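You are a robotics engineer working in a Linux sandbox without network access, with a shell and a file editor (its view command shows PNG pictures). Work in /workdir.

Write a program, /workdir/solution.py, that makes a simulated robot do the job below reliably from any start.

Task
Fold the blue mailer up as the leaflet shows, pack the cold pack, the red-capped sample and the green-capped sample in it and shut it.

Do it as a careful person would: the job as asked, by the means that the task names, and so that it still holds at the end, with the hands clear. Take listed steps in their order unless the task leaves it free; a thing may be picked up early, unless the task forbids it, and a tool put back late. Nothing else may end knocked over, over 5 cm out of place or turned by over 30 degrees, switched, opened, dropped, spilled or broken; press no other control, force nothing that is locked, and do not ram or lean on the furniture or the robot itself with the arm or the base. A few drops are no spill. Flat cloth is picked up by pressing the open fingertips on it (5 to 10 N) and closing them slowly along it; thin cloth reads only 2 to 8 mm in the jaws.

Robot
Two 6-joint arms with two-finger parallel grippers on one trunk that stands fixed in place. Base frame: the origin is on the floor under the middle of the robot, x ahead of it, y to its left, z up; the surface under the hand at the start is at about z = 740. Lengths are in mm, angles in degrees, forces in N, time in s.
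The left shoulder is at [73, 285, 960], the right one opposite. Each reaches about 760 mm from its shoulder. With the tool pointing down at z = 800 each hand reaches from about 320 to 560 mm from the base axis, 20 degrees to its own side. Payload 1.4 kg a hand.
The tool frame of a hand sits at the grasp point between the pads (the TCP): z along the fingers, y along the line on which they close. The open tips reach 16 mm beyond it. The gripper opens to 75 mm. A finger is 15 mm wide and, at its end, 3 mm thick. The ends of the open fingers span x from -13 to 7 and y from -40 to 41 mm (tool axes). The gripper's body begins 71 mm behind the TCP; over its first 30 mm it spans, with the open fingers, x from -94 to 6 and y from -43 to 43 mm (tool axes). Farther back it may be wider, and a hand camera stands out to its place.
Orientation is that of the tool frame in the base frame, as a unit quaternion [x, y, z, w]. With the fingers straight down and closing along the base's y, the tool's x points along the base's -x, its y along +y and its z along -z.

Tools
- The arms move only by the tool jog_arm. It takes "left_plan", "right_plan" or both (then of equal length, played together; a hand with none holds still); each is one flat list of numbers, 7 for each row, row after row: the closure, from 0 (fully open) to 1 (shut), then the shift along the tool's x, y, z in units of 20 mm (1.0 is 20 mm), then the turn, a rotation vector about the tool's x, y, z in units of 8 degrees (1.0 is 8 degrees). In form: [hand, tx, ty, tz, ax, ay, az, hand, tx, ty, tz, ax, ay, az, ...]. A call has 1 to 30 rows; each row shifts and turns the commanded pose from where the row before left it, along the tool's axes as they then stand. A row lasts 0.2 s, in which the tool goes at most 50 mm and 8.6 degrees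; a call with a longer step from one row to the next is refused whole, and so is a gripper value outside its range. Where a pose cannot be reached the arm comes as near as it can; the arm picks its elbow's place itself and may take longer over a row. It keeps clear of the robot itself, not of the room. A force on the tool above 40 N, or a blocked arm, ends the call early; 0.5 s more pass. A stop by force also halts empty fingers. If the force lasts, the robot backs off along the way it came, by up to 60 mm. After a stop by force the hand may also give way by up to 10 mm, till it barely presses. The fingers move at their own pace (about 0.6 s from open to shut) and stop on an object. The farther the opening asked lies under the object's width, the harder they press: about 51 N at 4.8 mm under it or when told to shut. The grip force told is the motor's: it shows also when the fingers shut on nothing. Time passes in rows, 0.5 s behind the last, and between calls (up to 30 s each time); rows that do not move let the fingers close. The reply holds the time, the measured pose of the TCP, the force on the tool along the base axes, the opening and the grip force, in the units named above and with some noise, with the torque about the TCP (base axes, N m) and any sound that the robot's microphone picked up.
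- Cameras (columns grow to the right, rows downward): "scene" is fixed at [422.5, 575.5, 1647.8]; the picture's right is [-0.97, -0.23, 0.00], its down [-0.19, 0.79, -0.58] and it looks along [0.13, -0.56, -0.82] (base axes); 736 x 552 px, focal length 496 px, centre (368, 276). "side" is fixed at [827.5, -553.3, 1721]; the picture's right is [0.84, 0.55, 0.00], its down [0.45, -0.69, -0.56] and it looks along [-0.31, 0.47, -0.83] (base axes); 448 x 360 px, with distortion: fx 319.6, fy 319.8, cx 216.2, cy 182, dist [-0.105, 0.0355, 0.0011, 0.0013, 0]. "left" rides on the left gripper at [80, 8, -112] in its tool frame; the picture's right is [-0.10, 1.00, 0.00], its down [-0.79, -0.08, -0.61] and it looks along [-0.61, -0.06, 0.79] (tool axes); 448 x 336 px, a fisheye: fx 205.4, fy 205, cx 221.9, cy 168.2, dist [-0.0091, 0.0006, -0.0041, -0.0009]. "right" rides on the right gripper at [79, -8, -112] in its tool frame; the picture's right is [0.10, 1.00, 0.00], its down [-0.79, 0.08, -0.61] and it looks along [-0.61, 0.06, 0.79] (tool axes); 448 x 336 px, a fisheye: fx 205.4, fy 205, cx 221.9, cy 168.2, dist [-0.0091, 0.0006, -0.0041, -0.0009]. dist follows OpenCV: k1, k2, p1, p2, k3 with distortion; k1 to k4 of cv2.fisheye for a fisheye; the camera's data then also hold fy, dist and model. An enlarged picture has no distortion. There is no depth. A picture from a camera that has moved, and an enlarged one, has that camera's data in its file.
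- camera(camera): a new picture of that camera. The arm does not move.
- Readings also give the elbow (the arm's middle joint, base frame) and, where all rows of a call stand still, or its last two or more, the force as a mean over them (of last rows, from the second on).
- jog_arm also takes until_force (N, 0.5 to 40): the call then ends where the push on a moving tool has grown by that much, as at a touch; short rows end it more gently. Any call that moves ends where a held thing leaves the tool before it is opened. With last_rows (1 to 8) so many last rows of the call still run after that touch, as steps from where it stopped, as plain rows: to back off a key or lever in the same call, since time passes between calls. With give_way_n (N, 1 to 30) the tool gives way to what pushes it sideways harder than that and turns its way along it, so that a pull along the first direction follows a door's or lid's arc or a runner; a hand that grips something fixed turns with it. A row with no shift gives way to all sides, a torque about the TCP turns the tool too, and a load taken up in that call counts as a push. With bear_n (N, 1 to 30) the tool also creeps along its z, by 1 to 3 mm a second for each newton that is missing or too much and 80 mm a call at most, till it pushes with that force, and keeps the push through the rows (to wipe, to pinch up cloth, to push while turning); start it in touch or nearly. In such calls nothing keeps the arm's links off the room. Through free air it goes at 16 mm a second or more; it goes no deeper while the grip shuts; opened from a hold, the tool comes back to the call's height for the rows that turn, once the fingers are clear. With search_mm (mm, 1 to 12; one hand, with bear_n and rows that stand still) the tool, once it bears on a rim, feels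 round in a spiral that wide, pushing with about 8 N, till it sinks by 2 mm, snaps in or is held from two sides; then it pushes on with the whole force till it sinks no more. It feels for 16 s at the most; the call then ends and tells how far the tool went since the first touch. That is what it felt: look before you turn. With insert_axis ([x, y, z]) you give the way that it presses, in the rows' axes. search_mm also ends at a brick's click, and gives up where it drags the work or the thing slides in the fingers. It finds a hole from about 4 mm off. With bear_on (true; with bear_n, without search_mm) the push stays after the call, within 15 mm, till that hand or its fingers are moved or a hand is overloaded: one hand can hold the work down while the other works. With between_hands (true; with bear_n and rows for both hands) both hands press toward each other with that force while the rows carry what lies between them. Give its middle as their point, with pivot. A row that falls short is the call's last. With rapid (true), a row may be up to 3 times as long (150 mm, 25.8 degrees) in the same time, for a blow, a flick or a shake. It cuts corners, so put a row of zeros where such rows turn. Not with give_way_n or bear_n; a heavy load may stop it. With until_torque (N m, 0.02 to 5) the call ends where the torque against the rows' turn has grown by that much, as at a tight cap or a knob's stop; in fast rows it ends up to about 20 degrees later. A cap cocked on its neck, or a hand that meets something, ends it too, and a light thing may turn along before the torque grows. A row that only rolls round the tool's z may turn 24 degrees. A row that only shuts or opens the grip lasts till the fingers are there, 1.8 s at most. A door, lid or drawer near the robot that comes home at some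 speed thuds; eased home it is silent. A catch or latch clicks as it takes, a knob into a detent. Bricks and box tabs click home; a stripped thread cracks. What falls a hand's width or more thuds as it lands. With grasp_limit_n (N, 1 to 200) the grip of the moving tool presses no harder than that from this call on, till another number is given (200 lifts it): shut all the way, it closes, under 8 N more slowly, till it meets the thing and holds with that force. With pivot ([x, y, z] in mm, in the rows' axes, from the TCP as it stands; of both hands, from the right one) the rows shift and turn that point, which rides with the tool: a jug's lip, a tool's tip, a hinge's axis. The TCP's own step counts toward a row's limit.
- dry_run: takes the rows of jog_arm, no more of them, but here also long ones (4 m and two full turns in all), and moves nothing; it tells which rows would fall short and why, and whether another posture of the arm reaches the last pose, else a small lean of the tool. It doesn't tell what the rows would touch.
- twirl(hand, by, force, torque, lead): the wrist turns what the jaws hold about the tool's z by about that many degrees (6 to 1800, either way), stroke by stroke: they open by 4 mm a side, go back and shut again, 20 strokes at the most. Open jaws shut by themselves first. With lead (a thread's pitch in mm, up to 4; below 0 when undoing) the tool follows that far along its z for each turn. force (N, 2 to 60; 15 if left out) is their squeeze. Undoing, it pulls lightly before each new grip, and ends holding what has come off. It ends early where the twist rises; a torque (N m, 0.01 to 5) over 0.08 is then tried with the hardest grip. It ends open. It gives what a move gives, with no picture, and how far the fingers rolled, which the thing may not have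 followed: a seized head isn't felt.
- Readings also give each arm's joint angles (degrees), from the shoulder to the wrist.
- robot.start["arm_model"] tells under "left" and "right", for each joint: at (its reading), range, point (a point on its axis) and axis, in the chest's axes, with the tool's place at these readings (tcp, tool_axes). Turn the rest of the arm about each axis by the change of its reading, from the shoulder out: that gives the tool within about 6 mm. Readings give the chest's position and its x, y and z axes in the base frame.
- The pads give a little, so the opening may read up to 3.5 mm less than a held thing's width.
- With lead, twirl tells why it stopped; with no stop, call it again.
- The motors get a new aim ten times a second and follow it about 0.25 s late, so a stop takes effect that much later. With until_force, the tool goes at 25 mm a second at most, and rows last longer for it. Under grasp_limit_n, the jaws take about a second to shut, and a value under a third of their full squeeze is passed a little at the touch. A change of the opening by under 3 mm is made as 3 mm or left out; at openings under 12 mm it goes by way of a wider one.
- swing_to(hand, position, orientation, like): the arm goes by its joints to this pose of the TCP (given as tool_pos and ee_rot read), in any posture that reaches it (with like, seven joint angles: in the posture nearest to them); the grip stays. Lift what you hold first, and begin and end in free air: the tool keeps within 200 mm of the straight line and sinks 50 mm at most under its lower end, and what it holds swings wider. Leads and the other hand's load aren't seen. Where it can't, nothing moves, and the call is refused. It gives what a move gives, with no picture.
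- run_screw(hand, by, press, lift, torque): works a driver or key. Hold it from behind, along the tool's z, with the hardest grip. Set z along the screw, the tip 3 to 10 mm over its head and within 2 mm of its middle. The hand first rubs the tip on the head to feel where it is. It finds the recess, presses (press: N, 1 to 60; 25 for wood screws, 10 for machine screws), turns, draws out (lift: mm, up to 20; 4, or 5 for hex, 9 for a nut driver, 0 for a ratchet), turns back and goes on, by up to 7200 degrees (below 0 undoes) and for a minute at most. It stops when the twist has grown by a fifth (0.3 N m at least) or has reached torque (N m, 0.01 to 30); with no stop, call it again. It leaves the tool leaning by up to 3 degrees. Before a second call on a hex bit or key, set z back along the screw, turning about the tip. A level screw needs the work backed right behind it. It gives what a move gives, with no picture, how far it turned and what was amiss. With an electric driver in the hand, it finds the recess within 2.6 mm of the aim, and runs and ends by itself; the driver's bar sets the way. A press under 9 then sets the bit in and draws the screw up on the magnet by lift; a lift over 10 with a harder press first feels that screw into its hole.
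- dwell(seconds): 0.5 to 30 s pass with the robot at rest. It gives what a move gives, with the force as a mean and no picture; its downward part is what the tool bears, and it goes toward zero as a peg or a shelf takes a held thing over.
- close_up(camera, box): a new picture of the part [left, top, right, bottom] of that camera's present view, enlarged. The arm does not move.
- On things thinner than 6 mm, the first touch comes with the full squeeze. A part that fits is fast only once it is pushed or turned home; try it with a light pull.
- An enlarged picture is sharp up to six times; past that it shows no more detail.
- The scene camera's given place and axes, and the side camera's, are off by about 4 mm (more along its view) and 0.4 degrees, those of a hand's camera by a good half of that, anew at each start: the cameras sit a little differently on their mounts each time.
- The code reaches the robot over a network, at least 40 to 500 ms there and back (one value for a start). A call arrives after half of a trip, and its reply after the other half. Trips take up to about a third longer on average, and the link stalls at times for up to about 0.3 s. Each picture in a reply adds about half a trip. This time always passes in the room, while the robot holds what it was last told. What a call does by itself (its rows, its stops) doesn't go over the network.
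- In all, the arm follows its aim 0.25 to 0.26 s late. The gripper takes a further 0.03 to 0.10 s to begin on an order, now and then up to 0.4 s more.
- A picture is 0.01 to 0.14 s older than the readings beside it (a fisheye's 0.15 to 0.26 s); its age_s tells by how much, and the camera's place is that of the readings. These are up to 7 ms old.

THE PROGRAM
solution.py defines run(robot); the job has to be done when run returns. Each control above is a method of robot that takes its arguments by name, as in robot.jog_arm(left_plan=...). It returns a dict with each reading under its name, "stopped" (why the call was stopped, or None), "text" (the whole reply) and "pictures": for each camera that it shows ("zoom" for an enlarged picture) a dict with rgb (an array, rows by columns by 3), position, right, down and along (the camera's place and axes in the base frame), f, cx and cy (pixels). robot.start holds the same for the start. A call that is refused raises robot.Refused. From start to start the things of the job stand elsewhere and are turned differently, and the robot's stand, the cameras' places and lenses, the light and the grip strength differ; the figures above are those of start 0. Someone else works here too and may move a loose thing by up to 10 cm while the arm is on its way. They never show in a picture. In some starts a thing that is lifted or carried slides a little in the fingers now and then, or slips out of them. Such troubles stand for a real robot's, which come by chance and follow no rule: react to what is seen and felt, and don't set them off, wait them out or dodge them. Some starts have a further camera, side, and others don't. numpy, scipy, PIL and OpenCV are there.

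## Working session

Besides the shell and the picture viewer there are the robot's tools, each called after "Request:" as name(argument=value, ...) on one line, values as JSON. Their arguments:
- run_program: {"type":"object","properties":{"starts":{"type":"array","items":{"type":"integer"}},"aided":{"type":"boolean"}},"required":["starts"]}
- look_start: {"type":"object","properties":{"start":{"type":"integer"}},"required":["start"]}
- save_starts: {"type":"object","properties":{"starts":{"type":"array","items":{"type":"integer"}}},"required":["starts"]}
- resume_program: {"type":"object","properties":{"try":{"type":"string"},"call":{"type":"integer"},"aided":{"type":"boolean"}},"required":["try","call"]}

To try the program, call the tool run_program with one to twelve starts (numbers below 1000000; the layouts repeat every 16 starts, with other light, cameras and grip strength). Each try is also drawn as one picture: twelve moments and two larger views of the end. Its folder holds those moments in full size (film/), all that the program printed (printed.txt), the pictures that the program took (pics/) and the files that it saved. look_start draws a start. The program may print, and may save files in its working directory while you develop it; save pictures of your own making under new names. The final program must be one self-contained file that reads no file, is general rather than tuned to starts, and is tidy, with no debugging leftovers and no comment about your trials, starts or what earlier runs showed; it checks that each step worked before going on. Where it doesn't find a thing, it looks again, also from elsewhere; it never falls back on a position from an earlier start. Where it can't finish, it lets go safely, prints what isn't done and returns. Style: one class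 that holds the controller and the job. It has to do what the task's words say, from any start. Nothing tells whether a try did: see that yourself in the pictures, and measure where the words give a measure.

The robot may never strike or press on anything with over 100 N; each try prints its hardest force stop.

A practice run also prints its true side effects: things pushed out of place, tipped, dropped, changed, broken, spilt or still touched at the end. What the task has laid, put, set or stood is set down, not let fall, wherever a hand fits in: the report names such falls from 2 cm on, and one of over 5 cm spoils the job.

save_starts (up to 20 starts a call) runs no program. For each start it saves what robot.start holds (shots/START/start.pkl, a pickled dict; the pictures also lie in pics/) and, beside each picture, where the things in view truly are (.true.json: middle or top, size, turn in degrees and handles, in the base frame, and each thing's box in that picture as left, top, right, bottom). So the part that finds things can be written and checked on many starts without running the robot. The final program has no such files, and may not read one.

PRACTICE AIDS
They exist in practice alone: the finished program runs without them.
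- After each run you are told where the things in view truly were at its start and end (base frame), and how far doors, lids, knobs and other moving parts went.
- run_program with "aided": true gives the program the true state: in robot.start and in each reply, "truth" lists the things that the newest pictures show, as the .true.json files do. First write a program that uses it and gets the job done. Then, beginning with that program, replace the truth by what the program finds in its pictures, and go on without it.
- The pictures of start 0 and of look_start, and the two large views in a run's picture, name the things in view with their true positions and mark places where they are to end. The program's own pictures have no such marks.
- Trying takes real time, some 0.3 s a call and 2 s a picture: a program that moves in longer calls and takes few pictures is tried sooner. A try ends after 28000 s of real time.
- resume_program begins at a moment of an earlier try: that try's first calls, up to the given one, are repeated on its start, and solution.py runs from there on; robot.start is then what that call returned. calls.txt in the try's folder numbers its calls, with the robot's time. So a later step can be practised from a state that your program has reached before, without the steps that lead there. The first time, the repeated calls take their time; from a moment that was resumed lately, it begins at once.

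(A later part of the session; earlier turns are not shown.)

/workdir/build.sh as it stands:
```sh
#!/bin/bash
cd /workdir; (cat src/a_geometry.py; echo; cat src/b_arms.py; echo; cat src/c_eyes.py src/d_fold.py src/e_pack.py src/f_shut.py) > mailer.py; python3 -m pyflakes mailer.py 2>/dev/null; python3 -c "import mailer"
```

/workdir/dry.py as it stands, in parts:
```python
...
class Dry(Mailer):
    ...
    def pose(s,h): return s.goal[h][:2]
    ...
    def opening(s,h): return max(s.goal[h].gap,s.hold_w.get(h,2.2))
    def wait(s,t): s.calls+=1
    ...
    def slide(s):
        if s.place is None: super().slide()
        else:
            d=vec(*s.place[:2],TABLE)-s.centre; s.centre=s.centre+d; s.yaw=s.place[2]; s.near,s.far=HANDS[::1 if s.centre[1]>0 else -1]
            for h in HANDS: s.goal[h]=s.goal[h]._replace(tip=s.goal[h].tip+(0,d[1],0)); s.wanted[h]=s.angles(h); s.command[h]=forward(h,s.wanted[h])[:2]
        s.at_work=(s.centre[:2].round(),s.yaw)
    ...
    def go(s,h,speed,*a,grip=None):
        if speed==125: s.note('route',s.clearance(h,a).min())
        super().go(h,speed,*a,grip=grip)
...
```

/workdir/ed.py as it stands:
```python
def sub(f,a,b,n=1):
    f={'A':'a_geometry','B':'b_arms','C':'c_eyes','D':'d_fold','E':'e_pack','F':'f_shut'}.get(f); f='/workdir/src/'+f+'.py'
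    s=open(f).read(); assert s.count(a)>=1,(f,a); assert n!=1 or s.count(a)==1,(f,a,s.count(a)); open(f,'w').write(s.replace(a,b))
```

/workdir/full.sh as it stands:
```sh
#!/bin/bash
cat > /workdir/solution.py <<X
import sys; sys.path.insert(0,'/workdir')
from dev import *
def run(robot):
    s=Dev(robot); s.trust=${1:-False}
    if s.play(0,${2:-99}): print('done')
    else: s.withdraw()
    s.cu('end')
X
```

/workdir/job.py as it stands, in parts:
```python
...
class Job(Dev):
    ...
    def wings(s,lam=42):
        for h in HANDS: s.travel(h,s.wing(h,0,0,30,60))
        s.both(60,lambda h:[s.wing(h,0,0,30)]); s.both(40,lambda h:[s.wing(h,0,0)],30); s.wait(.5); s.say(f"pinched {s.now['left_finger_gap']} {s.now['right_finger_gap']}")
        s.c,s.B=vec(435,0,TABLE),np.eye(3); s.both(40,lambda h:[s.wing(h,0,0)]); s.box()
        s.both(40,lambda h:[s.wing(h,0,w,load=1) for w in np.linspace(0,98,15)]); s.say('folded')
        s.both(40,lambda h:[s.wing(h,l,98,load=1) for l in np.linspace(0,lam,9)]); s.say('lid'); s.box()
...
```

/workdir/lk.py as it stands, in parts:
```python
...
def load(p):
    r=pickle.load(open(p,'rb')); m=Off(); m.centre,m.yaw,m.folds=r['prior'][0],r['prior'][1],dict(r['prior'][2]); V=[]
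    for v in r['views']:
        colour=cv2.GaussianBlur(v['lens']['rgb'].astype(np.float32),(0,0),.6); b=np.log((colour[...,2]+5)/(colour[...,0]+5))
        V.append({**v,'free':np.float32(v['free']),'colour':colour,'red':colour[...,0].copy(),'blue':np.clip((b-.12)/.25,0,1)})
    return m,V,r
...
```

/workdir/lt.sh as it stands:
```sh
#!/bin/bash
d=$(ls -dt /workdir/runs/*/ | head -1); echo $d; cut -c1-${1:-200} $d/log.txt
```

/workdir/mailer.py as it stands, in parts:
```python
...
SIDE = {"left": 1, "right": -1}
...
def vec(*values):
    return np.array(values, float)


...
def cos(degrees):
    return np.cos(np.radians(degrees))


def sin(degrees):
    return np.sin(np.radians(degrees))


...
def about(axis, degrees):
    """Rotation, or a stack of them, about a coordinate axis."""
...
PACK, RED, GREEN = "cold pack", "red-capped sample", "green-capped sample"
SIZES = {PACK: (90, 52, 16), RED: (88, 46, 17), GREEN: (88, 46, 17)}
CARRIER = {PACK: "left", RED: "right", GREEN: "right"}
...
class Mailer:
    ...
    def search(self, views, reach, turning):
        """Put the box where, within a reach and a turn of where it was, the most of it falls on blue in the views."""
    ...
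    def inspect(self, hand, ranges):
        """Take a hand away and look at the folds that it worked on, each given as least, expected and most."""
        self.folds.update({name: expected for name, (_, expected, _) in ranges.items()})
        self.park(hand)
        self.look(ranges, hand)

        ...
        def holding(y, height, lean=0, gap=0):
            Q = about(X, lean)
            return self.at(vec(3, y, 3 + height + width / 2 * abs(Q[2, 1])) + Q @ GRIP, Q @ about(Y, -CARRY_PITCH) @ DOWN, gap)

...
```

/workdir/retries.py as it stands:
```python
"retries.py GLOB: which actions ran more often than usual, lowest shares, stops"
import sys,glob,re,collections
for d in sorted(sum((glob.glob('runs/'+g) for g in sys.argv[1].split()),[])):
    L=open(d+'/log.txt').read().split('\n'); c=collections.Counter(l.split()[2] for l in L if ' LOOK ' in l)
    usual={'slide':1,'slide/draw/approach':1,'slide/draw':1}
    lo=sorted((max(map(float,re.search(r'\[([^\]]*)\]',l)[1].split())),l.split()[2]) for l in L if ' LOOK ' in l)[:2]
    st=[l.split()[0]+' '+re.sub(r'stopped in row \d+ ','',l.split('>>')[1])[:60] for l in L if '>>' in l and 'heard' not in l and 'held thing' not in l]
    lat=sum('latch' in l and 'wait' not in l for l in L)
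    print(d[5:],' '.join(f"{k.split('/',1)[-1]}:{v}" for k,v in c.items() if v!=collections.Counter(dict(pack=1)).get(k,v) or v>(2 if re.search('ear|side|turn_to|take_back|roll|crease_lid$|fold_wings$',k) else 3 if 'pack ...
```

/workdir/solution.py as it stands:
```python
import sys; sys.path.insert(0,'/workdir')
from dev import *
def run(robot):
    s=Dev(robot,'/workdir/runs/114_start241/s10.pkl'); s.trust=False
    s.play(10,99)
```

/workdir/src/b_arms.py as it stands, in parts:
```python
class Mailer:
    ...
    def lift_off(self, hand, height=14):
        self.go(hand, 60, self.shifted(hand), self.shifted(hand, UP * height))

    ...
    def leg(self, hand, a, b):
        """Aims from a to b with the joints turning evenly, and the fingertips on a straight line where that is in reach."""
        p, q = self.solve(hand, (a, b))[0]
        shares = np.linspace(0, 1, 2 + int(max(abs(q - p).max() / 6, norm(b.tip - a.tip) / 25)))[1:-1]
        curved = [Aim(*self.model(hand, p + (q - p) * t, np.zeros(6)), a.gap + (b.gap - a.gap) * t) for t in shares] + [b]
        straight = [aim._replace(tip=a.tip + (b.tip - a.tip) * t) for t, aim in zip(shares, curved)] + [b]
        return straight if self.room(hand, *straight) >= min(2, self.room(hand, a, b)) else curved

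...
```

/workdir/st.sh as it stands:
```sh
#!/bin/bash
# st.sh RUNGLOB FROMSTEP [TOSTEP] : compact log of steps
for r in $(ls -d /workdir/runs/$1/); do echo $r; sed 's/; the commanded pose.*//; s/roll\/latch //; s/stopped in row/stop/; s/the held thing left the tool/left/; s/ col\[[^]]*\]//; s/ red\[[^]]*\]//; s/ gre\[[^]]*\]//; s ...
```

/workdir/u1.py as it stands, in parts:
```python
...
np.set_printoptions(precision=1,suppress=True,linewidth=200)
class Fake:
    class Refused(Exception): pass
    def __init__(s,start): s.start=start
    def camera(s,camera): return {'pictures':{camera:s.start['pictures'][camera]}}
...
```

Request:
resume_program(try="114_start241", call=446, aided=true)

```text
start 241: the program ran to its end; ended at 1091 s after 45 calls; force stops 0; side effects: none; picture: runs/118_start241/film.png
truly, at the start (base frame, mm): blue mailer middle [337.0, 86.0, 741.0], turned -97.0 degrees; cold pack middle [350.0, 490.0, 748.0], turned 12.0 degrees; blue mailer inside top [341.0, 85.0, 743.0], turned -97.0 degrees; red-capped sample middle [312.0, -253.0, 748.0], turned -87.0 degrees; green-capped sample middle [413.0, -283.0, 748.0], turned 36.0 degrees; blue mailer left front ear middle [255.0, 219.0, 741.0], turned to -0.0 degrees (shut 90.0, open 0.0); blue mailer front wall middle [240.0, 97.0, 741.0], turned to 0.0 degrees (shut 90.0, open 0.0); blue mailer left outer wall middle [353.0, 220.0, 741.0], turned to 0.0 degrees (shut 90.0, open 0.0); blue mailer left wall top middle [357.0, 259.0, 741.0], turned to 0.0 degrees (shut 90.0, open 0.0); blue mailer right front ear middle [226.0, -24.0, 741.0], turned to -0.0 degrees (shut 90.0, open 0.0); blue mailer right wall top middle [316.0, -88.0, 741.0], turned to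 0.0 degrees (shut 90.0, open 0.0); blue mailer right outer wall middle [321.0, -48.0, 741.0], turned to 0.0 degrees (shut 90.0, open 0.0); blue mailer right inner wall middle [311.0, -127.0, 741.0], turned to 0.0 degrees (shut 90.0, open 0.0); blue mailer left back ear middle [447.0, 196.0, 741.0], turned to 0.0 degrees (shut 90.0, open 0.0); blue mailer left inner wall middle [362.0, 298.0, 741.0], turned to 0.0 degrees (shut 90.0, open 0.0); blue mailer back wall middle [434.0, 74.0, 741.0], turned to -0.0 degrees (shut 90.0, open 0.0)
truly, at the end (base frame, mm): blue mailer middle [443.0, -38.0, 741.0], turned -92.0 degrees; blue mailer inside top [447.0, -38.0, 743.0], turned -92.0 degrees; red-capped sample middle [425.0, -96.0, 751.0], turned -179.0 degrees; green-capped sample middle [427.0, -39.0, 751.0], turned -2.0 degrees; blue mailer left wall top middle [446.0, 57.0, 814.0], turned to 90.8 degrees (shut 90.0, open 0.0); blue mailer right wall top middle [440.0, -133.0, 815.0], turned to 86.2 degrees (shut 90.0, open 0.0); blue mailer left outer wall middle [446.0, 61.0, 778.0], turned to 89.6 degrees (shut 90.0, open 0.0); blue mailer right outer wall middle [440.0, -136.0, 778.0], turned to 89.6 degrees (shut 90.0, open 0.0); blue mailer left lid wing middle [447.0, 50.0, 793.0], turned to 88.6 degrees (shut 90.0, open 0.0); blue mailer right lid wing middle [441.0, -125.0, 793.0], turned to 89.1 degrees (shut 90.0, open 0.0); blue mailer right inner wall middle [440.0, -129.0, 779.0], turned to 93.2 degrees (shut 90.0, open 0.0); blue mailer lid middle [447.0, -38.0, 821.0], turned to 85.6 degrees (shut 90.0, open 0.0); blue mailer tuck flap middle [386.0, -36.0, 794.0], turned to 93.1 degrees (shut 90.0, open 0.0); blue mailer front wall middle [381.0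, -36.0, 778.0], turned to 89.1 degrees (shut 90.0, open 0.0); blue mailer back wall middle [505.0, -40.0, 778.0], turned to 88.5 degrees (shut 90.0, open 0.0); mailer leaflet middle [845.0, 153.0, 873.0], turned -90.0 degrees
truly, parts that move: blue mailer left front ear turns from 90 (shut) to 0 (open) degrees: -0 at the start, -0 to 89.5 on the way, 89.5 at the end; blue mailer front wall turns from 90 (shut) to 0 (open) degrees: 0 at the start, 0 to 89.7 on the way, 89.1 at the end; blue mailer left outer wall turns from 90 (shut) to 0 (open) degrees: 0 at the start, 0 to 89.7 on the way, 89.6 at the end; blue mailer left wall top turns from 90 (shut) to 0 (open) degrees: 0 at the start, 0 to 91.2 on the way, 90.8 at the end; blue mailer right front ear turns from 90 (shut) to 0 (open) degrees: -0 at the start, -0 to 89.5 on the way, 89.5 at the end; blue mailer right wall top turns from 90 (shut) to 0 (open) degrees: 0 at the start, 0 to 87 on the way, 86.2 at the end; blue mailer right outer wall turns from 90 (shut) to 0 (open) degrees: 0 at the start, 0 to 89.6 on the way, 89.6 at the end; blue mailer right inner wall turns from 90 (shut) to 0 (open) degrees: 0 at the start, 0 to 93.2 on the way, 93.2 at the end
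```

```bash
cd /workdir && ./lt.sh 170 | tail -70
```

```text
/workdir/runs/118_start241/
979 ==== 10 fold the tuck flap
984 park/travel l[-29 282 146] e[-0 -1 -4] g0
984 LOOK draw/anchor/press [0.90] d[1.3 -1.0] -0.0 lt 83/90
987 press/travel l[-0 115 99] e[-0 0 1] g0
990 anchor/press l[-0 94 77] e[-0 2 -3] g0 F[0 0 -12]
993 press/travel r[-0 -110 101] e[-0 5 3] g0
996 anchor/press r[0 -90 76] e[0 2 -3] g0 F[0 0 -12] rw=92
999 draw/drag l[-3 92 76] e[-3 1 -4] g0 F[0 0 -12] r[-1 -89 75] e[-1 2 -5] g0 F[0 0 -12] box[441 -41 741 -2 0] col[429 20 751 -2 0] red[423 -99 751 -179 0] gre[425 -42 75
1002 travel/lift_off l[-2 91 93] e[-2 -0 -1] g0
1004 park/travel l[2 284 148] e[2 -1 -2] g0
1006 travel/lift_off r[-1 -89 93] e[-1 2 -0] g0 rw=88
1009 park/travel r[-0 -283 147] e[-0 2 -3] g0
1009 LOOK draw_back/draw/drag [0.86] d[0.1 -1.0] 0.1 lt 83/90
1015 push/travel r[-93 67 213] e[-0 3 4] g0
1017 press/travel l[44 113 98] e[-0 -2 1] g0
1020 anchor/press l[43 92 75] e[-1 0 -4] g0 F[0 0 -12]
1022 crease_tuck/push r[-77 65 201] e[-2 1 2] g0
1028 crease_tuck/push r[-55 66 84] e[4 2 4] g0 F[3 0 -1] l[41 91 75] e[-3 -0 -4] g0 F[-3 0 -12] B=88 lid=44 tuck=107
1032 wait 3 [0.0 0.0]
1036 crease_tuck/push r[-111 66 140] e[-2 2 -0] g0 l[42 91 74] e[-2 -0 -4] g0 F[0 0 -12] tuck=61
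1041 park/travel r[-1 -285 148] e[-0 0 -2] g0
1041 LOOK crease_tuck/push [0.83] d[0.6 0.6] 0.1 lid 44/43 tuck 61/61 lt 83/91
1041 saved s11 471
1041 ==== 11 shut the lid
1046 steer/travel r[-38 51 208] e[-1 1 1] g75
1047 shut/steer r[-28 52 179] e[-2 2 2] g75
1050 shut/steer r[-25 51 164] e[-2 1 -4] g75 F[0 0 -2] l[42 89 75] e[-2 -1 -4] g0 F[-0 0 -12] tuck=68
1051 shut/steer r[-18 50 152] e[1 0 -3] g75 F[2 0 -3] l[41 90 74] e[-2 0 -4] g0 F[-2 -0 -12] tuck=87
1053 shut/steer r[-12 50 146] e[0 0 -3] g75 F[4 -0 -3] l[41 90 74] e[-3 -0 -4] g0 F[-3 0 -12] tuck=99
1055 shut/steer r[-6 48 145] e[8 -2 1] g58 F[5 0 -2] l[41 90 74] e[-3 -0 -4] g0 F[-4 -0 -12] lid=42 tuck=116
1056 shut/steer r[-8 49 146] e[14 -1 7] g38 F[5 0 -2] l[40 90 74] e[-3 -0 -4] g0 F[-4 -0 -12] lid=39 tuck=120
1058 shut/steer r[-23 48 130] e[5 -2 -1] g38 F[3 -0 -4] l[39 88 74] e[-4 -2 -4] g0 F[-3 0 -12] lid=51 tuck=114
1060 shut/steer r[-30 49 116] e[5 -1 2] g38 F[4 0 -3] l[40 88 75] e[-4 -1 -4] g0 F[-3 -0 -12] lid=59
1062 shut/steer r[-35 49 102] e[5 -1 2] g38 F[4 -0 -3] l[40 89 74] e[-4 -1 -4] g0 F[-3 0 -12] lid=67 tuck=113
1066 shut/steer r[-71 47 83] e[-4 -3 -6] g72 F[-1 0 -4] l[42 90 75] e[-1 1 -4] g0 F[1 -0 -12] B=91 lid=80 tuck=98
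1069 shut/steer l[42 115 91] e[-1 -0 -7] g0
1072 park/travel l[-0 284 144] e[-2 -1 -6] g0
1075 shut_lid/shut r[-68 47 74] e[1 -3 6] g72 F[-0 0 -12] B=89 lid=86 tuck=93 rt=86 box[443 -38 741 -2 0] col[430 23 751 -2 0] gre[427 -39 751 -2 0]
1084 wait 8 [0.0 71.8]
1086 shut/lift_off r[-67 52 107] e[2 2 -1] g72 red[425 -96 751 -179 0]
1090 park/travel r[-1 -284 146] e[0 1 -4] g72
1090 LOOK shut_lid/shut [0.67 0.67 0.67 0.67] d[0.7 -1.0] -0.1 lid 90/86 tuck 86/93 lt 83/91
1090 saved s12 491
```

```bash
cd /workdir && for r in runs/11[248]_* runs/10[13]_*; do [ -f $r/log.txt ] && echo "$(basename $r) $(grep 'shut_lid/shut r' $r/log.txt | tail -1 | sed 's/.*shut r//; s/ g.*\] B=[0-9]*//; s/ box.*//; s/ col.*//') $(grep 'LOOK shut_lid' $r/log.txt | tail -1 | sed 's/.*shut //; s/d\[[^]]*\]//' | cut -c1-70)"; done | grep e.[-0-9]
```

```text
112_start213 [-80 38 60] e[-11 -12 -8] g73 F[-0 0 -12] lid=92 tuck=88 li=94 [0.69 0.70 0.69 0.69]  0.0 lid 88/92? tuck 89/88? rfe 79/90 rt 83/89
112_start217 [-75 40 60] e[-6 -10 -8] g72 F[-0 -0 -12] lid=92 tuck=88 [0.73]  -0.3 lid 87/92? tuck 89/88? lbe 80/90 lt 83/94 li 92/86
112_start225 [-77 38 63] e[-8 -12 -6] g72 F[-0 -0 -12] lid=92 tuck=88 [0.61 0.60 0.61 0.61]  -0.1 lid 88/92? tuck 89/88? lfe 82/90 lt 83/92
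112_start227 [-81 38 61] e[-12 -12 -7] g72 F[-0 -0 -12] lid=92 tuck=88 [0.63 0.63 0.63 0.63]  0.1 lid 88/92? tuck 89/88? lt 83/88 rfe 80/90 r
112_start228 [-80 38 58] e[-11 -12 -10] g72 F[-0 0 -12] lid=92 tuck=88 [0.54 0.54 0.54 0.54]  0.3 lid 87/92? tuck 90/88? lt 85/91
112_start231 [-77 38 59] e[-8 -12 -9] g72 F[-0 -0 -12] lid=91 tuck=88 [0.68 0.68 0.68 0.68]  -0.2 lid 87/92? tuck 89/88? lt 83/92
112_start232 [-80 42 59] e[-11 -8 -10] g72 F[-0 -0 -12] lid=91 tuck=88 [0.69 0.69 0.69 0.69]  -0.1 lid 88/92? tuck 88/88? lt 82/93 li 92/87 r
112_start233 [-77 40 60] e[-8 -10 -8] g72 F[-0 0 -12] lid=92 tuck=88 [0.66 0.66 0.66 0.66]  -0.3 lid 87/92? tuck 89/88? lfe 81/90 lt 83/92
114_start240 [-81 39 60] e[-12 -11 -8] g72 F[-0 -0 -12] lid=92 tuck=88 [0.73]  -0.3 lid 88/92? tuck 88/88? rfe 81/90 rt 84/91
114_start244 [-78 41 59] e[-9 -9 -9] g72 F[-0 -0 -12] lid=92 tuck=88 [0.72]  0.1 lid 88/92? tuck 89/88? lt 83/92
114_start245 [-77 42 60] e[-8 -8 -8] g73 F[-0 -0 -12] lid=92 tuck=88 [0.69 0.70 0.69 0.69]  0.2 lid 88/92? tuck 89/88? rfe 80/90 rt 83/90
114_start246 [-75 40 60] e[-6 -10 -8] g72 F[-0 0 -12] lid=92 tuck=88 [0.77]  -0.1 lid 89/92? tuck 90/88? lfe 81/90 lt 83/91
114_start250 [-79 41 59] e[-10 -9 -10] g72 F[-0 0 -12] lid=92 tuck=88 [0.69 0.69 0.69 0.69]  -0.1 lid 89/92? tuck 90/88? lfe 84/90 lt 83/92
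114_start251 [-80 40 61] e[-11 -10 -7] g73 F[-0 0 -12] lid=91 tuck=88 [0.78]  -0.2 lid 88/92? tuck 88/88? lt 83/90
114_start252 [-78 40 60] e[-9 -10 -8] g72 F[-0 0 -12] lid=92 tuck=88 li=92 [0.80]  0.2 lid 88/92? tuck 89/88? rfe 80/90 rt 84/90
114_start253 [-79 40 60] e[-10 -10 -8] g72 F[-0 0 -12] lid=92 tuck=88 [0.68 0.68 0.68 0.68]  -0.2 lid 88/92? tuck 88/88? rfe 80/90 rbe 81/90
114_start254 [-79 40 59] e[-10 -10 -10] g72 F[-0 -0 -12] lid=92 tuck=88 lt=90 [0.77]  0.0 lid 88/92? tuck 88/88? lt 83/90
118_start241 [-68 47 74] e[1 -3 6] lid=86 tuck=93 rt=86 [0.67 0.67 0.67 0.67]  -0.1 lid 90/86 tuck 86/93 lt 83/91
101_start203 [-78 40 61] e[-9 -10 -7] g72 F[-0 -0 -12] lid=91 tuck=88 [0.69 0.69 0.69 0.68]  0.1 lid 88/92? tuck 88/88? lt 83/95 li 92/85
101_start209 [-73 43 62] e[-4 -7 -6] g72 F[-0 0 -12] lid=92 tuck=88 [0.73]  0.0 lid 88/92? tuck 89/88? lfe 81/90 lt 82/95 li 92/85
101_start212 [-79 39 58] e[-10 -11 -10] g72 F[-0 -0 -12] lid=92 tuck=88 [0.74]  -0.1 lid 87/92? tuck 89/88? lfe 82/90 lt 83/95 li 92/85 rt 83/
101_start215 [-81 40 59] e[-12 -10 -9] g72 F[-0 0 -12] lid=92 tuck=88 [0.66 0.66 0.66 0.66]  0.2 lid 88/92? tuck 88/88? lfe 83/90 lt 83/95 l
101_start216 [-83 41 58] e[-14 -9 -10] g72 F[-0 -0 -12] lid=91 tuck=88 [0.74]  0.1 lid 88/92? tuck 88/88? lfe 84/90 lt 83/93 li 92/86
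101_start218 [-78 39 59] e[-9 -11 -9] g72 F[-0 0 -12] lid=91 tuck=88 [0.80]  -0.1 lid 87/92? tuck 89/88? lt 83/94 li 92/85 rt 82/89
103_start206 [-81 38 59] e[-12 -12 -10] g72 F[-0 -0 -12] lid=91 tuck=88 [0.73]  0.0 lid 88/91? tuck 88/88? lfe 82/90 lt 83/95 li 92/85
103_start208 [-80 39 59] e[-11 -11 -9] g72 F[-0 0 -12] lid=92 tuck=88 [0.76]  -0.3 lid 87/92? tuck 89/88? lt 83/89 rfe 80/90 rt 83/89
103_start210 [-79 38 60] e[-10 -12 -8] g72 F[-0 -0 -12] lid=92 tuck=88 [0.76]  -0.1 lid 88/92? tuck 88/88? lt 82/89 rfe 79/90 rt 83/91
103_start211 [-77 42 60] e[-8 -8 -8] g72 F[-0 -0 -12] lid=92 tuck=88 [0.68 0.68 0.68 0.68]  -0.0 lid 88/92? tuck 89/88? lt 83/89 rt 83/92
103_start213 [-80 42 64] e[-11 -8 -4] g72 F[-0 -0 -12] [0.20 0.26 0.37 0.79]  0.2 lid 87/89 tuck 94/91 rt 83/91
```

```bash
cd /workdir && cat > items.py <<'X'
import sys; sys.path.insert(0,'/workdir')
import pickle,glob,numpy as np
from mailer import *
for r in sorted(sum((glob.glob(f'runs/{g}/s8.pkl') for g in sys.argv[1:]),[])):
    d=pickle.load(open(r,'rb')); t=d['true']; m=t['blue mailer']; R=about(Z,m['yaw']+90); o=r.split('/')[1]
    for n in (PACK,GREEN,RED):
        p=(vec(*t[n]['centre'])-m['centre'])@R; yaw=(t[n]['yaw']-m['yaw']-90+90)%180-90; L,W,_=SIZES[n]; half=W/2*cos(yaw)+L/2*abs(sin(yaw))
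        o+=f" | {p[0]:4.0f}{p[1]:4.0f} z{p[2]:3.0f} {yaw:3.0f}d [{p[1]-half:4.0f}{p[1]+half:4.0f}] saw {d['packed'][n]:3.0f}"
    print(o)
X
python3 items.py '11[24]_*' '10[13]_*'
```

```text
101_start203 |    3  57 z 10  -2d [  30  85] saw  56 |    0  -5 z 10   2d [ -30  20] saw  -2 |    7 -59 z 10   6d [ -86 -31] saw -56
101_start209 |    3  59 z 10  -2d [  31  86] saw  53 |    1  -4 z 10   1d [ -28  20] saw   0 |    3 -59 z 10   3d [ -84 -34] saw -54
101_start212 |    0  56 z 10  -1d [  29  83] saw  54 |   -2  -4 z 10   1d [ -28  20] saw  -2 |    1 -61 z 10   3d [ -86 -36] saw -56
101_start215 |   -2  56 z 10  -2d [  28  84] saw  52 |    0  -5 z 10   1d [ -29  19] saw  -2 |    1 -61 z 10   1d [ -85 -37] saw -54
101_start216 |    0  54 z 10  -1d [  27  81] saw  54 |   -1  -4 z 10   1d [ -28  20] saw  -2 |   -2 -58 z 10   2d [ -83 -34] saw -54
101_start218 |    2  54 z 10   0d [  28  80] saw  54 |   -1  -4 z 10   1d [ -28  20] saw  -2 |   -1 -58 z 10   3d [ -83 -33] saw -56
103_start206 |    2  52 z 10  -2d [  25  80] saw  52 |    2  -7 z 10   1d [ -31  17] saw  -4 |    4 -60 z 10   3d [ -85 -35] saw -58
103_start208 |    5  56 z 10  -3d [  27  84] saw  52 |   -4  -3 z 10   1d [ -27  21] saw  -2 |   -2 -60 z 10   3d [ -85 -35] saw -56
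103_start210 |    3  53 z 10   0d [  27  79] saw  50 |   -1  -5 z 10   0d [ -28  18] saw  -4 |    1 -58 z 10   2d [ -83 -34] saw -56
103_start211 |    4  56 z 10  -2d [  28  83] saw  52 |    1  -2 z 10   0d [ -25  21] saw  -2 |    3 -56 z 10   2d [ -81 -32] saw -54
103_start213 |   -0  53 z 10   0d [  27  79] saw  52 |   -0  -4 z 10  -1d [ -28  20] saw  -2 |    1 -59 z 10   4d [ -85 -33] saw -56
112_start213 |    1  54 z 10  -1d [  27  81] saw  54 |   -4  -5 z 10  -1d [ -28  19] saw  -4 |   -0 -59 z 10   3d [ -84 -34] saw -58
112_start217 |    6  55 z 10  -1d [  28  82] saw  54 |    1  -7 z 10   1d [ -31  17] saw  -6 |    4 -62 z 10   4d [ -88 -36] saw -58
112_start225 |    2  56 z 10  -3d [  27  84] saw  54 |    1  -5 z 10   0d [ -28  18] saw  -2 |    1 -61 z 10   3d [ -86 -36] saw -56
112_start227 |    4  54 z 10  -1d [  27  81] saw  52 |   -1  -3 z 10   0d [ -26  20] saw  -2 |    1 -57 z 10   3d [ -83 -32] saw -56
112_start228 |    5  55 z 10  -1d [  28  82] saw  54 |    0  -6 z 10   2d [ -31  19] saw  -4 |    1 -62 z 10   4d [ -88 -36] saw -58
112_start231 |    6  55 z 10  -2d [  28  83] saw  52 |    2  -5 z 10   0d [ -28  18] saw  -4 |    3 -62 z 10   3d [ -87 -37] saw -58
112_start232 |    0  52 z 10  -1d [  25  79] saw  50 |    0  -7 z 10   0d [ -30  16] saw  -6 |    3 -60 z 10   2d [ -84 -35] saw -56
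112_start233 |    3  57 z 10  -2d [  30  85] saw  54 |   -3  -4 z 10   0d [ -27  19] saw  -2 |    3 -58 z 10   2d [ -82 -33] saw -56
114_start240 |    5  55 z 10  -3d [  26  83] saw  52 |   -2  -5 z 10   1d [ -29  19] saw  -4 |    2 -61 z 10   6d [ -89 -34] saw -56
114_start241 |    4  59 z 10  -4d [  30  88] saw  54 |   -3  -0 z 10   1d [ -24  23] saw   2 |    1 -57 z 10   3d [ -83 -32] saw -52
114_start242 |    2  58 z 10   0d [  32  84] saw  50 |  -10   5 z 10   1d [ -18  29] saw   8 |   -2 -48 z 10  10d [ -78 -18] saw -48
114_start244 |    0  58 z 10  -3d [  30  86] saw  54 |   -0  -1 z 10   0d [ -24  22] saw   0 |   -1 -57 z 10   3d [ -82 -32] saw -54
114_start245 |    4  59 z 10  -3d [  31  87] saw  54 |    1  -1 z 10   0d [ -24  22] saw  -0 |    2 -58 z 10   2d [ -83 -34] saw -54
114_start246 |    4  58 z 10  -3d [  30  86] saw  52 |   -3  -4 z 10   1d [ -28  20] saw  -2 |    5 -59 z 10   4d [ -85 -33] saw -56
114_start250 |    2  56 z 10   0d [  30  82] saw  54 |    1  -3 z 10   1d [ -27  21] saw   0 |   -1 -57 z 10   1d [ -81 -33] saw -54
114_start251 |    5  57 z 10  -3d [  29  85] saw  54 |   -4  -3 z 10   0d [ -26  20] saw  -0 |    1 -59 z 10   2d [ -84 -34] saw -56
114_start252 |    6  54 z 10  -1d [  27  81] saw  52 |   -1  -4 z 10   0d [ -27  19] saw  -2 |    1 -57 z 10   2d [ -82 -33] saw -56
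114_start253 |    8  53 z 10  -2d [  25  80] saw  50 |   -3  -5 z 10   0d [ -28  18] saw  -4 |   -2 -60 z 10   2d [ -84 -35] saw -56
114_start254 |   -1  56 z 10  -3d [  28  84] saw  54 |    0  -2 z 10   0d [ -25  21] saw  -0 |    2 -57 z 10   1d [ -81 -33] saw -56
114_start255 |   -6  56 z 10  -2d [  29  84] saw  54 |    4  -4 z 10   2d [ -29  20] saw  -2 |    2 -60 z 10   1d [ -84 -36] saw -56
```

```bash
cd /workdir && grep -h 'MATCH.*in_box' runs/11[24]_*/log.txt runs/10[13]_*/log.txt | grep ' d\[' | sed 's/.*in_box //; s/\[[-0-9 ]*\] [-0-9]* d\[//; s/\]//' | awk '$2>.52{n[$1]++; for(i=3;i<=5;i++){s[$1,i]+=$i; q[$1,i]+=$i*$i; if(!(($1,i) in lo)||$i<lo[$1,i])lo[$1,i]=$i; if(!(($1,i) in hi)||$i>hi[$1,i])hi[$1,i]=$i}} END{for(k in n){printf "%s n=%d",k,n[k]; for(i=3;i<=5;i++) printf " | %.1f+-%.1f [%d,%d]",s[k,i]/n[k],sqrt(q[k,i]/n[k]-(s[k,i]/n[k])^2),lo[k,i],hi[k,i]; print ""}}'; grep -h 'MATCH.*in_box' runs/11[24]_*/log.txt | awk '{print $5}' | sort -n | head -8 | tr '\n' ' '; grep -l -i "slid\|slip" runs/1[01]*/calls.txt runs/1[01]*/printed.txt | head -3; python3 retries.py '11[24]_*' | cut -c1-200
```

```text
gre n=31 | 0.4+-1.2 [-2,3] | 0.8+-0.8 [0,2] | 0.2+-1.2 [-2,2]
red n=31 | 0.2+-1.3 [-2,2] | 0.2+-0.8 [-1,2] | 0.1+-1.4 [-3,3]
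col n=31 | 0.7+-0.9 [-1,3] | -0.1+-1.1 [-2,2] | -0.0+-1.0 [-3,1]
0.21 0.33 0.70 0.71 0.72 0.72 0.72 0.73 112_start213 draw/approach:2 draw:2 hold/approach:3 hold/approach:2 hold/approach:2 take/approach:3 | latch 70 | [(0.7, 'crease_lid'), (0.7, 'shut_lid/shut')] []
112_start217 hold/approach:3 hold/approach:2 hold/approach:2 take/approach:3 | latch 22 | [(0.71, 'crease_lid'), (0.73, 'fold_wings')] []
112_start225 hold/approach:3 hold/approach:2 hold/approach:2 take/approach:3 | latch 56 | [(0.61, 'shut_lid/shut'), (0.72, 'fold_wings/take/approach')] []
112_start227 hold/approach:3 hold/approach:2 hold/approach:2 take/approach:3 | latch 42 | [(0.63, 'crease_lid'), (0.63, 'shut_lid/shut')] []
112_start228 hold/approach:3 hold/approach:2 hold/approach:2 take/approach:3 | latch 27 | [(0.54, 'shut_lid/shut'), (0.63, 'crease_lid')] []
112_start231 hold/approach:3 hold/approach:2 hold/approach:2 take/approach:3 | latch 31 | [(0.68, 'shut_lid/shut'), (0.73, 'raise_sides/raise_side/lift')] []
112_start232 hold/approach:3 hold/approach:2 hold/approach:2 take/approach:3 stow:4 stow/put:4 | latch 27 | [(0.68, 'raise_sides/raise_side/lift'), (0.69, 'crease_lid')] ['665  right hand out of reach
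112_start233 hold/approach:3 hold/approach:2 hold/approach:2 take/approach:3 | latch 31 | [(0.66, 'shut_lid/shut'), (0.7, 'crease_lid')] []
114_start240 hold/approach:3 hold/approach:2 hold/approach:2 take/approach:3 | latch 20 | [(0.73, 'shut_lid/shut'), (0.75, 'crease_lid')] []
114_start241 hold/approach:3 hold/approach:2 hold/approach:2 take/approach:3 | latch 22 | [(0.68, 'crease_lid'), (0.74, 'fold_wings')] []
114_start242 hold/approach:3 hold/approach:2 hold/approach:2 take/approach:3 stow:8 take/approach:2 | latch 26 | [(0.43, 'fold_wings'), (0.69, 'fold_wings/take/approach')] ['601  (left hand): the forc
114_start244 hold/approach:3 hold/approach:2 hold/approach:2 take/approach:3 | latch 21 | [(0.69, 'crease_lid'), (0.71, 'fold_wings/take/approach')] []
114_start245 draw/approach:2 draw:2 hold/approach:3 hold/approach:2 hold/approach:2 take/approach:3 | latch 19 | [(0.65, 'crease_lid'), (0.7, 'raise_sides/raise_side/lift')] []
114_start246 hold/approach:3 hold/approach:2 hold/approach:2 take/approach:3 | latch 23 | [(0.7, 'fold_wings/take/approach'), (0.71, 'crease_lid')] []
114_start250 hold/approach:3 hold/approach:2 hold/approach:2 take/approach:3 stow:4 | latch 20 | [(0.69, 'crease_lid'), (0.69, 'shut_lid/shut')] []
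114_start251 draw/approach:2 draw:2 hold/approach:3 hold/approach:2 hold/approach:2 take/approach:3 | latch 22 | [(0.7, 'crease_lid'), (0.7, 'fold_wings')] []
114_start252 hold/approach:3 hold/approach:2 hold/approach:2 take/approach:3 stow:4 | latch 19 | [(0.73, 'crease_lid'), (0.73, 'fold_wings')] []
114_start253 hold/approach:3 hold/approach:2 hold/approach:2 take/approach:3 stow:4 | latch 24 | [(0.65, 'crease_lid'), (0.67, 'crease_lid/take/approach')] []
114_start254 hold/approach:3 hold/approach:2 hold/approach:2 take/approach:3 | latch 25 | [(0.64, 'raise_sides/raise_side/lift'), (0.66, 'crease_lid')] []
114_start255 hold/approach:3 hold/approach:2 hold/approach:2 take/approach:3 | latch 32 | [(0.68, 'fold_wings'), (0.69, 'crease_lid')] ['814  left hand out of reach, approached as far as the arm can: 
```

```bash
cd /workdir; for r in 112_start228 114_start245 114_start240; do V=XXX W=200 ./st.sh $r 7 7 | grep -E 'stow/put|in_box' | grep -E 'MATCH|box\[| l\[[-0-9]+ [-0-9]+ [0-9]{1,2}\]| r\[[-0-9]+ -?[0-9]{1,2} [0-9]{1,2}\]' | tail -14; grep -E 'stow/put|in_box' runs/$r/log.txt | grep -oE '(col|red|gre)\[[^]]*\]' | tr '\n' ' '; echo; done
```

```text
788 stow/put l[-4 53 16] e[0 1 1] g57 box[420 89 741 -2 0]
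790 stow/put l[-4 50 35] e[0 1 -0] g57
799 MATCH stow/in_box col 0.82 [427 132] -3 d[1 1] -0
836 stow/put r[-7 -39 32] e[-3 -2 -4] g46
838 stow/put r[-6 -56 15] e[-2 -0 -0] g46
840 stow/put r[-6 -56 13] e[-2 -1 -1] g51 box[419 85 741 -1 0]
842 stow/put r[-4 -53 34] e[-0 -1 -0] g51
852 MATCH stow/in_box red 1.11 [414 21] 178 d[-0 -1] -0
877 stow/put r[-5 -167 44] e[-1 -2 -2] g46 box[416 105 741 0 0]
883 stow/put r[-7 -4 33] e[-3 -1 -3] g46
885 stow/put r[-7 -5 8] e[-3 -1 -2] g46
886 stow/put r[-7 -4 8] e[-3 -1 -2] g51
888 stow/put r[-6 -4 29] e[-2 -1 -1] g51
897 MATCH stow/in_box gre 1.09 [416 91] 2 d[2 1] 2
col[422 252 785 -1 5] col[425 252 840 -1 5] col[423 124 841 -1 5] col[422 124 775 -1 5] col[427 140 758 0 12] col[426 141 751 -1 0] red[412 -76 785 178 1] red[415 -77 844 179 1] red[419 51 843 178 1] red[417 49 774 178 1] red[418 33 756 179 12] red[418 31 751 180 0] col[421 156 751 1 0] red[416 49 751 -179 0] gre[421 -81 789 0 0] gre[421 -61 848 1 0] gre[418 101 845 2 0] gre[417 100 778 2 0] gre[417 99 753 2 0] col[421 160 751 -1 0] red[417 43 751 -176 0] 
733 stow/put l[-6 53 14] e[-2 1 -1] g57 box[426 -63 741 4 0]
736 stow/put l[-6 53 29] e[-2 4 -7] g57
745 MATCH stow/in_box col 0.72 [423 -20] 2 d[1 -1] 1
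776 stow/put r[-5 -37 99] e[-1 0 -3] g46
778 stow/put r[-5 -36 35] e[-1 1 -1] g46
780 stow/put r[-5 -55 14] e[-1 1 -1] g46
781 stow/put r[-5 -55 14] e[-1 1 -1] g51
783 stow/put r[-5 -51 30] e[-1 1 -4] g51
791 MATCH stow/in_box red 1.08 [425 -129] 5 d[-1 1] 2
819 stow/put r[-4 -0 33] e[-0 1 -3] g46
820 stow/put r[-5 -0 9] e[-1 1 -1] g46
821 stow/put r[-4 -0 8] e[-0 2 -2] g50
823 stow/put r[-6 -2 24] e[-2 -1 -6] g50
832 MATCH stow/in_box gre 1.12 [423 -75] 2 d[0 0] -0
col[414 102 787 5 1] col[416 102 841 5 1] col[425 -26 842 4 1] col[424 -26 776 5 1] col[425 -11 757 5 12] col[425 -10 751 4 0] red[440 -226 786 4 0] red[438 -226 839 4 1] red[429 -100 841 4 1] red[428 -100 777 4 1] red[431 -118 756 4 12] red[431 -119 751 5 0] gre[438 -228 785 4 1] gre[437 -228 840 4 1] gre[426 -65 843 4 1] gre[426 -65 777 4 1] gre[426 -65 752 4 0] col[425 -5 751 1 0] red[431 -122 751 6 0] 
735 MATCH stow/in_box col 0.74 [423 -53] 0 d[1 0] -1
760 stow/put r[-9 -39 97] e[-5 -2 -5] g46
762 stow/put r[-10 -39 31] e[-6 -2 -5] g46
764 stow/put r[-8 -57 12] e[-4 -2 -2] g46
765 stow/put r[-7 -56 13] e[-3 -0 -2] g51 li=92 box[431 -97 741 3 0]
767 stow/put r[-9 -54 29] e[-5 -2 -6] g51
776 MATCH stow/in_box red 1.17 [421 -161] 183 d[1 0] -0
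797 stow/put r[-10 -166 39] e[-6 -1 -7] g46 box[426 -84 741 4 0]
801 stow/put r[-8 -5 96] e[-4 -3 -6] g46
803 stow/put r[-9 -4 31] e[-5 -2 -5] g46
804 stow/put r[-8 -4 7] e[-4 -1 -3] g46
805 stow/put r[-8 -4 7] e[-4 -1 -3] g51
807 stow/put r[-10 -6 24] e[-6 -2 -6] g51
816 MATCH stow/in_box gre 1.16 [412 -99] 3 d[-0 -0] -1
col[426 68 786 3 0] col[427 70 844 3 0] col[434 -59 844 3 0] col[433 -58 778 3 0] col[433 -44 758 3 12] col[433 -43 751 2 0] red[437 -259 786 -177 1] red[436 -260 840 -177 1] red[430 -133 841 -177 1] red[430 -133 774 -177 1] red[433 -150 756 -176 12] red[433 -151 751 -176 0] col[426 -32 751 3 0] red[429 -139 751 -175 0] gre[439 -263 784 4 2] gre[437 -251 841 5 2] gre[423 -89 841 5 1] gre[423 -89 775 5 2] gre[424 -89 752 5 1] col[427 -29 751 1 0] red[432 -145 751 -170 0] 
```

```bash
cd /workdir && cat > bumps.py <<'X'
import sys,glob,re,numpy as np
lo,hi=int(sys.argv[1]),int(sys.argv[2])
for r in sorted(sum((glob.glob(f'runs/{g}/log.txt') for g in sys.argv[3:]),[])):
    step=0; last=None; prev=''; o=[]
    for l in open(r):
        w=l.split()
        if len(w)>2 and w[1]=='====': step=int(w[2])
        m=re.search(r'box\[([^]]*)\]',l)
        if m:
            b=np.array(m[1].split(),float)
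            if last is not None and lo<=step<=hi and (np.hypot(*(b-last)[:2])>7 or abs(b-last)[3]>4 or b[4]>4):
                o.append(f"  s{step} {w[0]} {w[1]} from {' '.join(re.findall(r' [lr]\[[^]]*\]',prev))} to {' '.join(re.findall(r' [lr]\[[^]]*\]',l))} d{(b-last)[[0,1,3]]} tilt{b[4]:.0f}")
            last=b
        if ' e[' in l: prev=l
    if o: print(r.split('/')[1]); print('\n'.join(o))
X
python3 bumps.py 7 7 '11[24]_*' '10[13]_*' 2>&1 | cut -c1-150
```

```text
101_start212
  s7 841 stow/put from  r[139 -340 41] to  r[-6 -167 43] d[-7. 24.  0.] tilt0
101_start215
  s7 842 stow/put from  r[120 -398 41] to  r[-6 -166 46] d[-2. 10.  1.] tilt0
103_start206
  s7 839 stow/put from  r[105 -351 41] to  r[-4 -168 44] d[-5. 22.  1.] tilt0
103_start208
  s7 845 stow/put from  r[107 -337 35] to  r[-9 -165 40] d[-11.  27.   1.] tilt0
112_start217
  s7 840 stow/put from  r[90 -318 40] to  r[-9 -167 42] d[-2. 12.  1.] tilt0
112_start228
  s7 877 stow/put from  r[143 -347 42] to  r[-5 -167 44] d[-3. 20.  1.] tilt0
112_start233
  s7 909 stow/put from  r[102 -316 38] to  r[-9 -168 40] d[-4. 19.  0.] tilt0
114_start240
  s7 797 stow/put from  r[95 -337 31] to  r[-10 -166 39] d[-5. 13.  1.] tilt0
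114_start244
  s7 784 stow/put from  r[132 -343 39] to  r[-7 -164 43] d[-3. 15.  2.] tilt0
114_start246
  s7 895 stow/put from  r[99 -343 37] to  r[-9 -165 42] d[-3. 12.  1.] tilt0
114_start254
  s7 878 stow/put from  r[107 -354 41] to  r[-5 -164 44] d[-3. 18.  1.] tilt0
```

```bash
cd /workdir && python3 bumps.py 0 11 '11[24]_*' '10[13]_*' | grep '^  s' | awk '{print $1,$3}' | sort | uniq -c | sort -k2,2V; python3 bumps.py 0 11 '11[24]_*' '10[13]_*' | grep -E 'travel|let_go|lift_off' | grep -v 'fold_wings' | cut -c1-150 | head -40
```

```text
     33 s1 slide/draw
      1 s2 push_front/overfold
      1 s5 raise_back/turn_to
      1 s5 take/pinch
      1 s6 park/travel
      1 s6 withdraw/let_go
      6 s6 roll_sides/let_go
     34 s6 roll_sides/roll
     11 s7 stow/put
      1 s8 take/pinch
     33 s8 fold_wings
      1 s9 crease_lid/bend
      1 s9 crease_lid/leave_wing
      1 s9 wait
      1 s10 release/let_go
      1 s11 park/travel
      1 s11 shut/steer
  s6 756 roll_sides/let_go from  l[14 96 15] to  l[-53 96 102] d[-4.  6.  1.] tilt1
  s11 982 park/travel from  l[38 114 86] to  l[-3 282 148] d[-14. 112.   6.] tilt0
  s6 815 withdraw/let_go from  l[14 94 72] to  r[-8 -96 35] d[-16.  -8.  -4.] tilt4
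  s6 824 park/travel from  l[-11 284 150] to  r[11 -289 147] d[ -40. -202.   31.] tilt6
  s6 820 roll_sides/let_go from  l[14 99 15] to  l[-52 93 103] d[-4.  8.  1.] tilt2
  s6 732 roll_sides/let_go from  l[15 95 15] to  l[-54 95 102] d[-2.  8.  1.] tilt1
  s10 987 release/let_go from  r[5 -282 146] to  l[-41 118 100] d[  4. -20.   2.] tilt0
  s6 737 roll_sides/let_go from  l[13 95 15] to  l[-56 93 102] d[-3.  8.  1.] tilt1
  s6 704 roll_sides/let_go from  l[9 97 14] to  l[-54 95 102] d[-5.  8.  2.] tilt1
  s6 858 roll_sides/let_go from  l[13 97 14] to  l[-60 97 95] d[-4.  6.  1.] tilt1
```

```bash
cd /workdir && cat > /tmp/e.py <<'X'
import sys; sys.path.insert(0,'/workdir')
from ed import sub
sub('E','''        """Carry the held thing low to the box, over its wall and down onto its floor, and let go of it there."""
        hand, width = CARRIER[name], SIZES[name][1]
''','''        """Carry the held thing low to the box, round the wing, over the wall and down to the floor, and let go of it there.
        Between the other two the fingers go less deep and open less, so as not to push these under the wings."""
        hand, width, (lowest, play) = CARRIER[name], SIZES[name][1], (0, 5) if tilt else (5, 3.5)
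''')
sub('E','''        self.go(hand, 120, *self.leg(hand, self.goal[hand], holding(beside, 36)))
''','''        self.go(hand, 120, *self.leg(hand, self.goal[hand], holding(260 * SIDE[hand], 36)), holding(beside, 36))
''')
sub('E','''holding(y, 20, tilt), holding(y, 0, tilt)])):''','''holding(y, 20, tilt), holding(y, lowest, tilt)])):''')
sub('E','''        gap = self.opening(hand) + 5
        self.go(hand, 40, holding(y, 0, tilt, gap))
''','''        gap = self.opening(hand) + play
        self.go(hand, 40, holding(y, lowest, tilt, gap))
''')
sub('F','''            self.wait(8)
            self.lift_off(hand, 40)
            self.inspect(hand, {"lid": (36, 90, 96), "tuck": (54, 90, 114)})
''','''            self.wait(8)
            high = self.pose(hand)[0][2] - self.goal[hand].tip[2] > 2
            self.lift_off(hand, 40)
            self.inspect(hand, {"lid": (36, 90, 96), "tuck": (54, 90, 114)})
            if high:
                self.folds["lid"] = min(self.folds["lid"], 82)
''')
X
python3 /tmp/e.py && ./build.sh && sed -i 's/        if s.place is None: super().slide()/        if s.place is None: super().slide()/' dry.py && python3 dry.py 0 2 4 6 10 12 15 2>&1 | cut -c1-260
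```

```text
Traceback (most recent call last):
  File "/workdir/dry.py", line 60, in <module>
    a=eval(a); one(*a) if isinstance(a,tuple) else one(a)
                                                   ~~~^^^
  File "/workdir/dry.py", line 53, in one
    d=Dry(n,place); t0=time.time(); bad=[]
  File "/workdir/dry.py", line 8, in __init__
    m,s.t=load(n); s.__dict__.update(m.__dict__); b=s.t['blue mailer']; s.centre,s.yaw=vec(*b['centre'][:2],TABLE),b['yaw']+90
          ~~~~^^^
  File "/workdir/u1.py", line 12, in load
    return Mailer(Fake(st)),t
           ~~~~~~^^^^^^^^^^
  File "/workdir/mailer.py", line 353, in __init__
    self.settle(hand, 75)
    ~~~~~~~~~~~^^^^^^^^^^
  File "/workdir/mailer.py", line 400, in settle
    self.heed(self.robot.swing_to(hand=hand, position=self.now[hand + "_tool_pos"],
              ^^^^^^^^^^^^^^^^^^^
AttributeError: 'Fake' object has no attribute 'swing_to'
```

```bash
cd /workdir && sed -n 1,14p u1.py && python3 - <<'X'
s=open('/workdir/u1.py').read()
s=s.replace("class Fake:","class Fake:\n    def swing_to(s,**k): return {**s.start,'text':''}",1)
open('/workdir/u1.py','w').write(s)
X
python3 dry.py 0 2 4 6 10 12 15 2>&1 | cut -c1-260
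```

```text
import pickle,json,time,sys
from mailer import *
np.set_printoptions(precision=1,suppress=True,linewidth=200)
class Fake:
    class Refused(Exception): pass
    def __init__(s,start): s.start=start
    def camera(s,camera): return {'pictures':{camera:s.start['pictures'][camera]}}
def load(n):
    st=pickle.load(open(f'shots/{n}/start.pkl','rb')); t={}
    for c in ('scene','left','right'):
        j=json.load(open(f'shots/{n}/pics/000_{c}.true.json')); t.update({x['name']:x for x in (j if isinstance(j,list) else j['things'])})
    return Mailer(Fake(st)),t
def draw(m,v,folds=None):
    o=cv2.resize(v['lens']['rgb'][...,::-1],None,fx=2,fy=2); o=(o*(.6+.4*cv2.resize(v['free'],None,fx=2,fy=2))[...,None]).astype('u1')
0 (array([417., -75.]), 0.0) calls 280 rows 2490 pics 99 11s holder inspect/park/travel -0; holder park/travel/lift_off 4; holder fold_back_ear/flip/hold 4; holder flip/pry/travel 4; holder fold_back_ear/flip/pry 4; holder fold_back_ear/flip/overfold 4; holder
2 (array([401., -59.]), 0.0) calls 249 rows 2236 pics 93 7s FAIL pack the three things: the red-capped sample does not get into the box ['pack'] room park/travel 8; room raise_front/start_front 6; room raise_front/start_front/pinch 6; holder inspect/park/trave
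4 (array([413.,  69.]), 0.0) calls 280 rows 2529 pics 99 9s room raise_front/start_front 8; room raise_front/start_front/pinch 8; holder inspect/park/travel -0; holder park/travel/lift_off 4; holder fold_back_ear/flip/hold 4; holder flip/pry/travel 4; holder f
6 (array([416.,  61.]), 0.0) calls 283 rows 2512 pics 99 9s holder inspect/park/travel -0; holder park/travel/lift_off 4; holder fold_back_ear/flip/hold 4; holder flip/pry/travel 4; holder fold_back_ear/flip/pry 4; holder fold_back_ear/flip/overfold 4; holder 
10 (array([415.,  61.]), 0.0) calls 249 rows 2205 pics 93 8s FAIL pack the three things: the red-capped sample does not get into the box ['pack'] holder inspect/park/travel -0; holder park/travel/lift_off 4; holder fold_back_ear/flip/hold 4; holder flip/pry/tr
12 (array([415., -59.]), 0.0) calls 256 rows 2326 pics 93 9s FAIL pack the three things: the red-capped sample does not get into the box ['pack'] holder inspect/park/travel -0; holder park/travel/lift_off 4; holder fold_back_ear/flip/hold 4; holder flip/pry/tr
15 (array([403.,  60.]), 0.0) calls 281 rows 2555 pics 99 11s room raise_front/start_front 7; room raise_front/start_front/pinch 7; holder inspect/park/travel -0; holder park/travel/lift_off 4; holder fold_back_ear/flip/hold 4; holder flip/pry/travel 4; holder
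```

```bash
cd /workdir && for g in "1 3 5" "7 8 9" "11 13 14" "0 4 6 15"; do (python3 dry.py $g 2>&1 | sed 's/; /\n/g' | grep -E '^[0-9]+ \(|put' | cut -c1-90) & done; wait; ./full.sh
```

```text
11 (array([413.,  56.]), 0.0) calls 280 rows 2510 pics 99 23s room raise_front/start_front
13 (array([418., -60.]), 0.0) calls 280 rows 2518 pics 99 22s holder inspect/park/travel -
14 (array([416.,  61.]), 0.0) calls 281 rows 2475 pics 99 23s holder inspect/park/travel -
7 (array([417.,  63.]), 0.0) calls 281 rows 2487 pics 99 24s holder inspect/park/travel -0
8 (array([413.,  57.]), 0.0) calls 280 rows 2524 pics 99 22s room raise_front/start_front 
9 (array([418.,  54.]), 0.0) calls 280 rows 2509 pics 99 23s room park/travel 8
1 (array([403.,  66.]), 0.0) calls 280 rows 2532 pics 99 24s room raise_front/start_front 
3 (array([416., -59.]), 0.0) calls 280 rows 2545 pics 99 22s holder inspect/park/travel -0
5 (array([412., -62.]), 0.0) calls 280 rows 2529 pics 99 23s room raise_front/start_front 
0 (array([417., -75.]), 0.0) calls 280 rows 2490 pics 99 24s holder inspect/park/travel -0
4 (array([413.,  69.]), 0.0) calls 280 rows 2529 pics 99 21s room raise_front/start_front 
6 (array([416.,  61.]), 0.0) calls 283 rows 2512 pics 99 23s holder inspect/park/travel -0
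15 (array([403.,  60.]), 0.0) calls 281 rows 2555 pics 99 10s room raise_front/start_front
```

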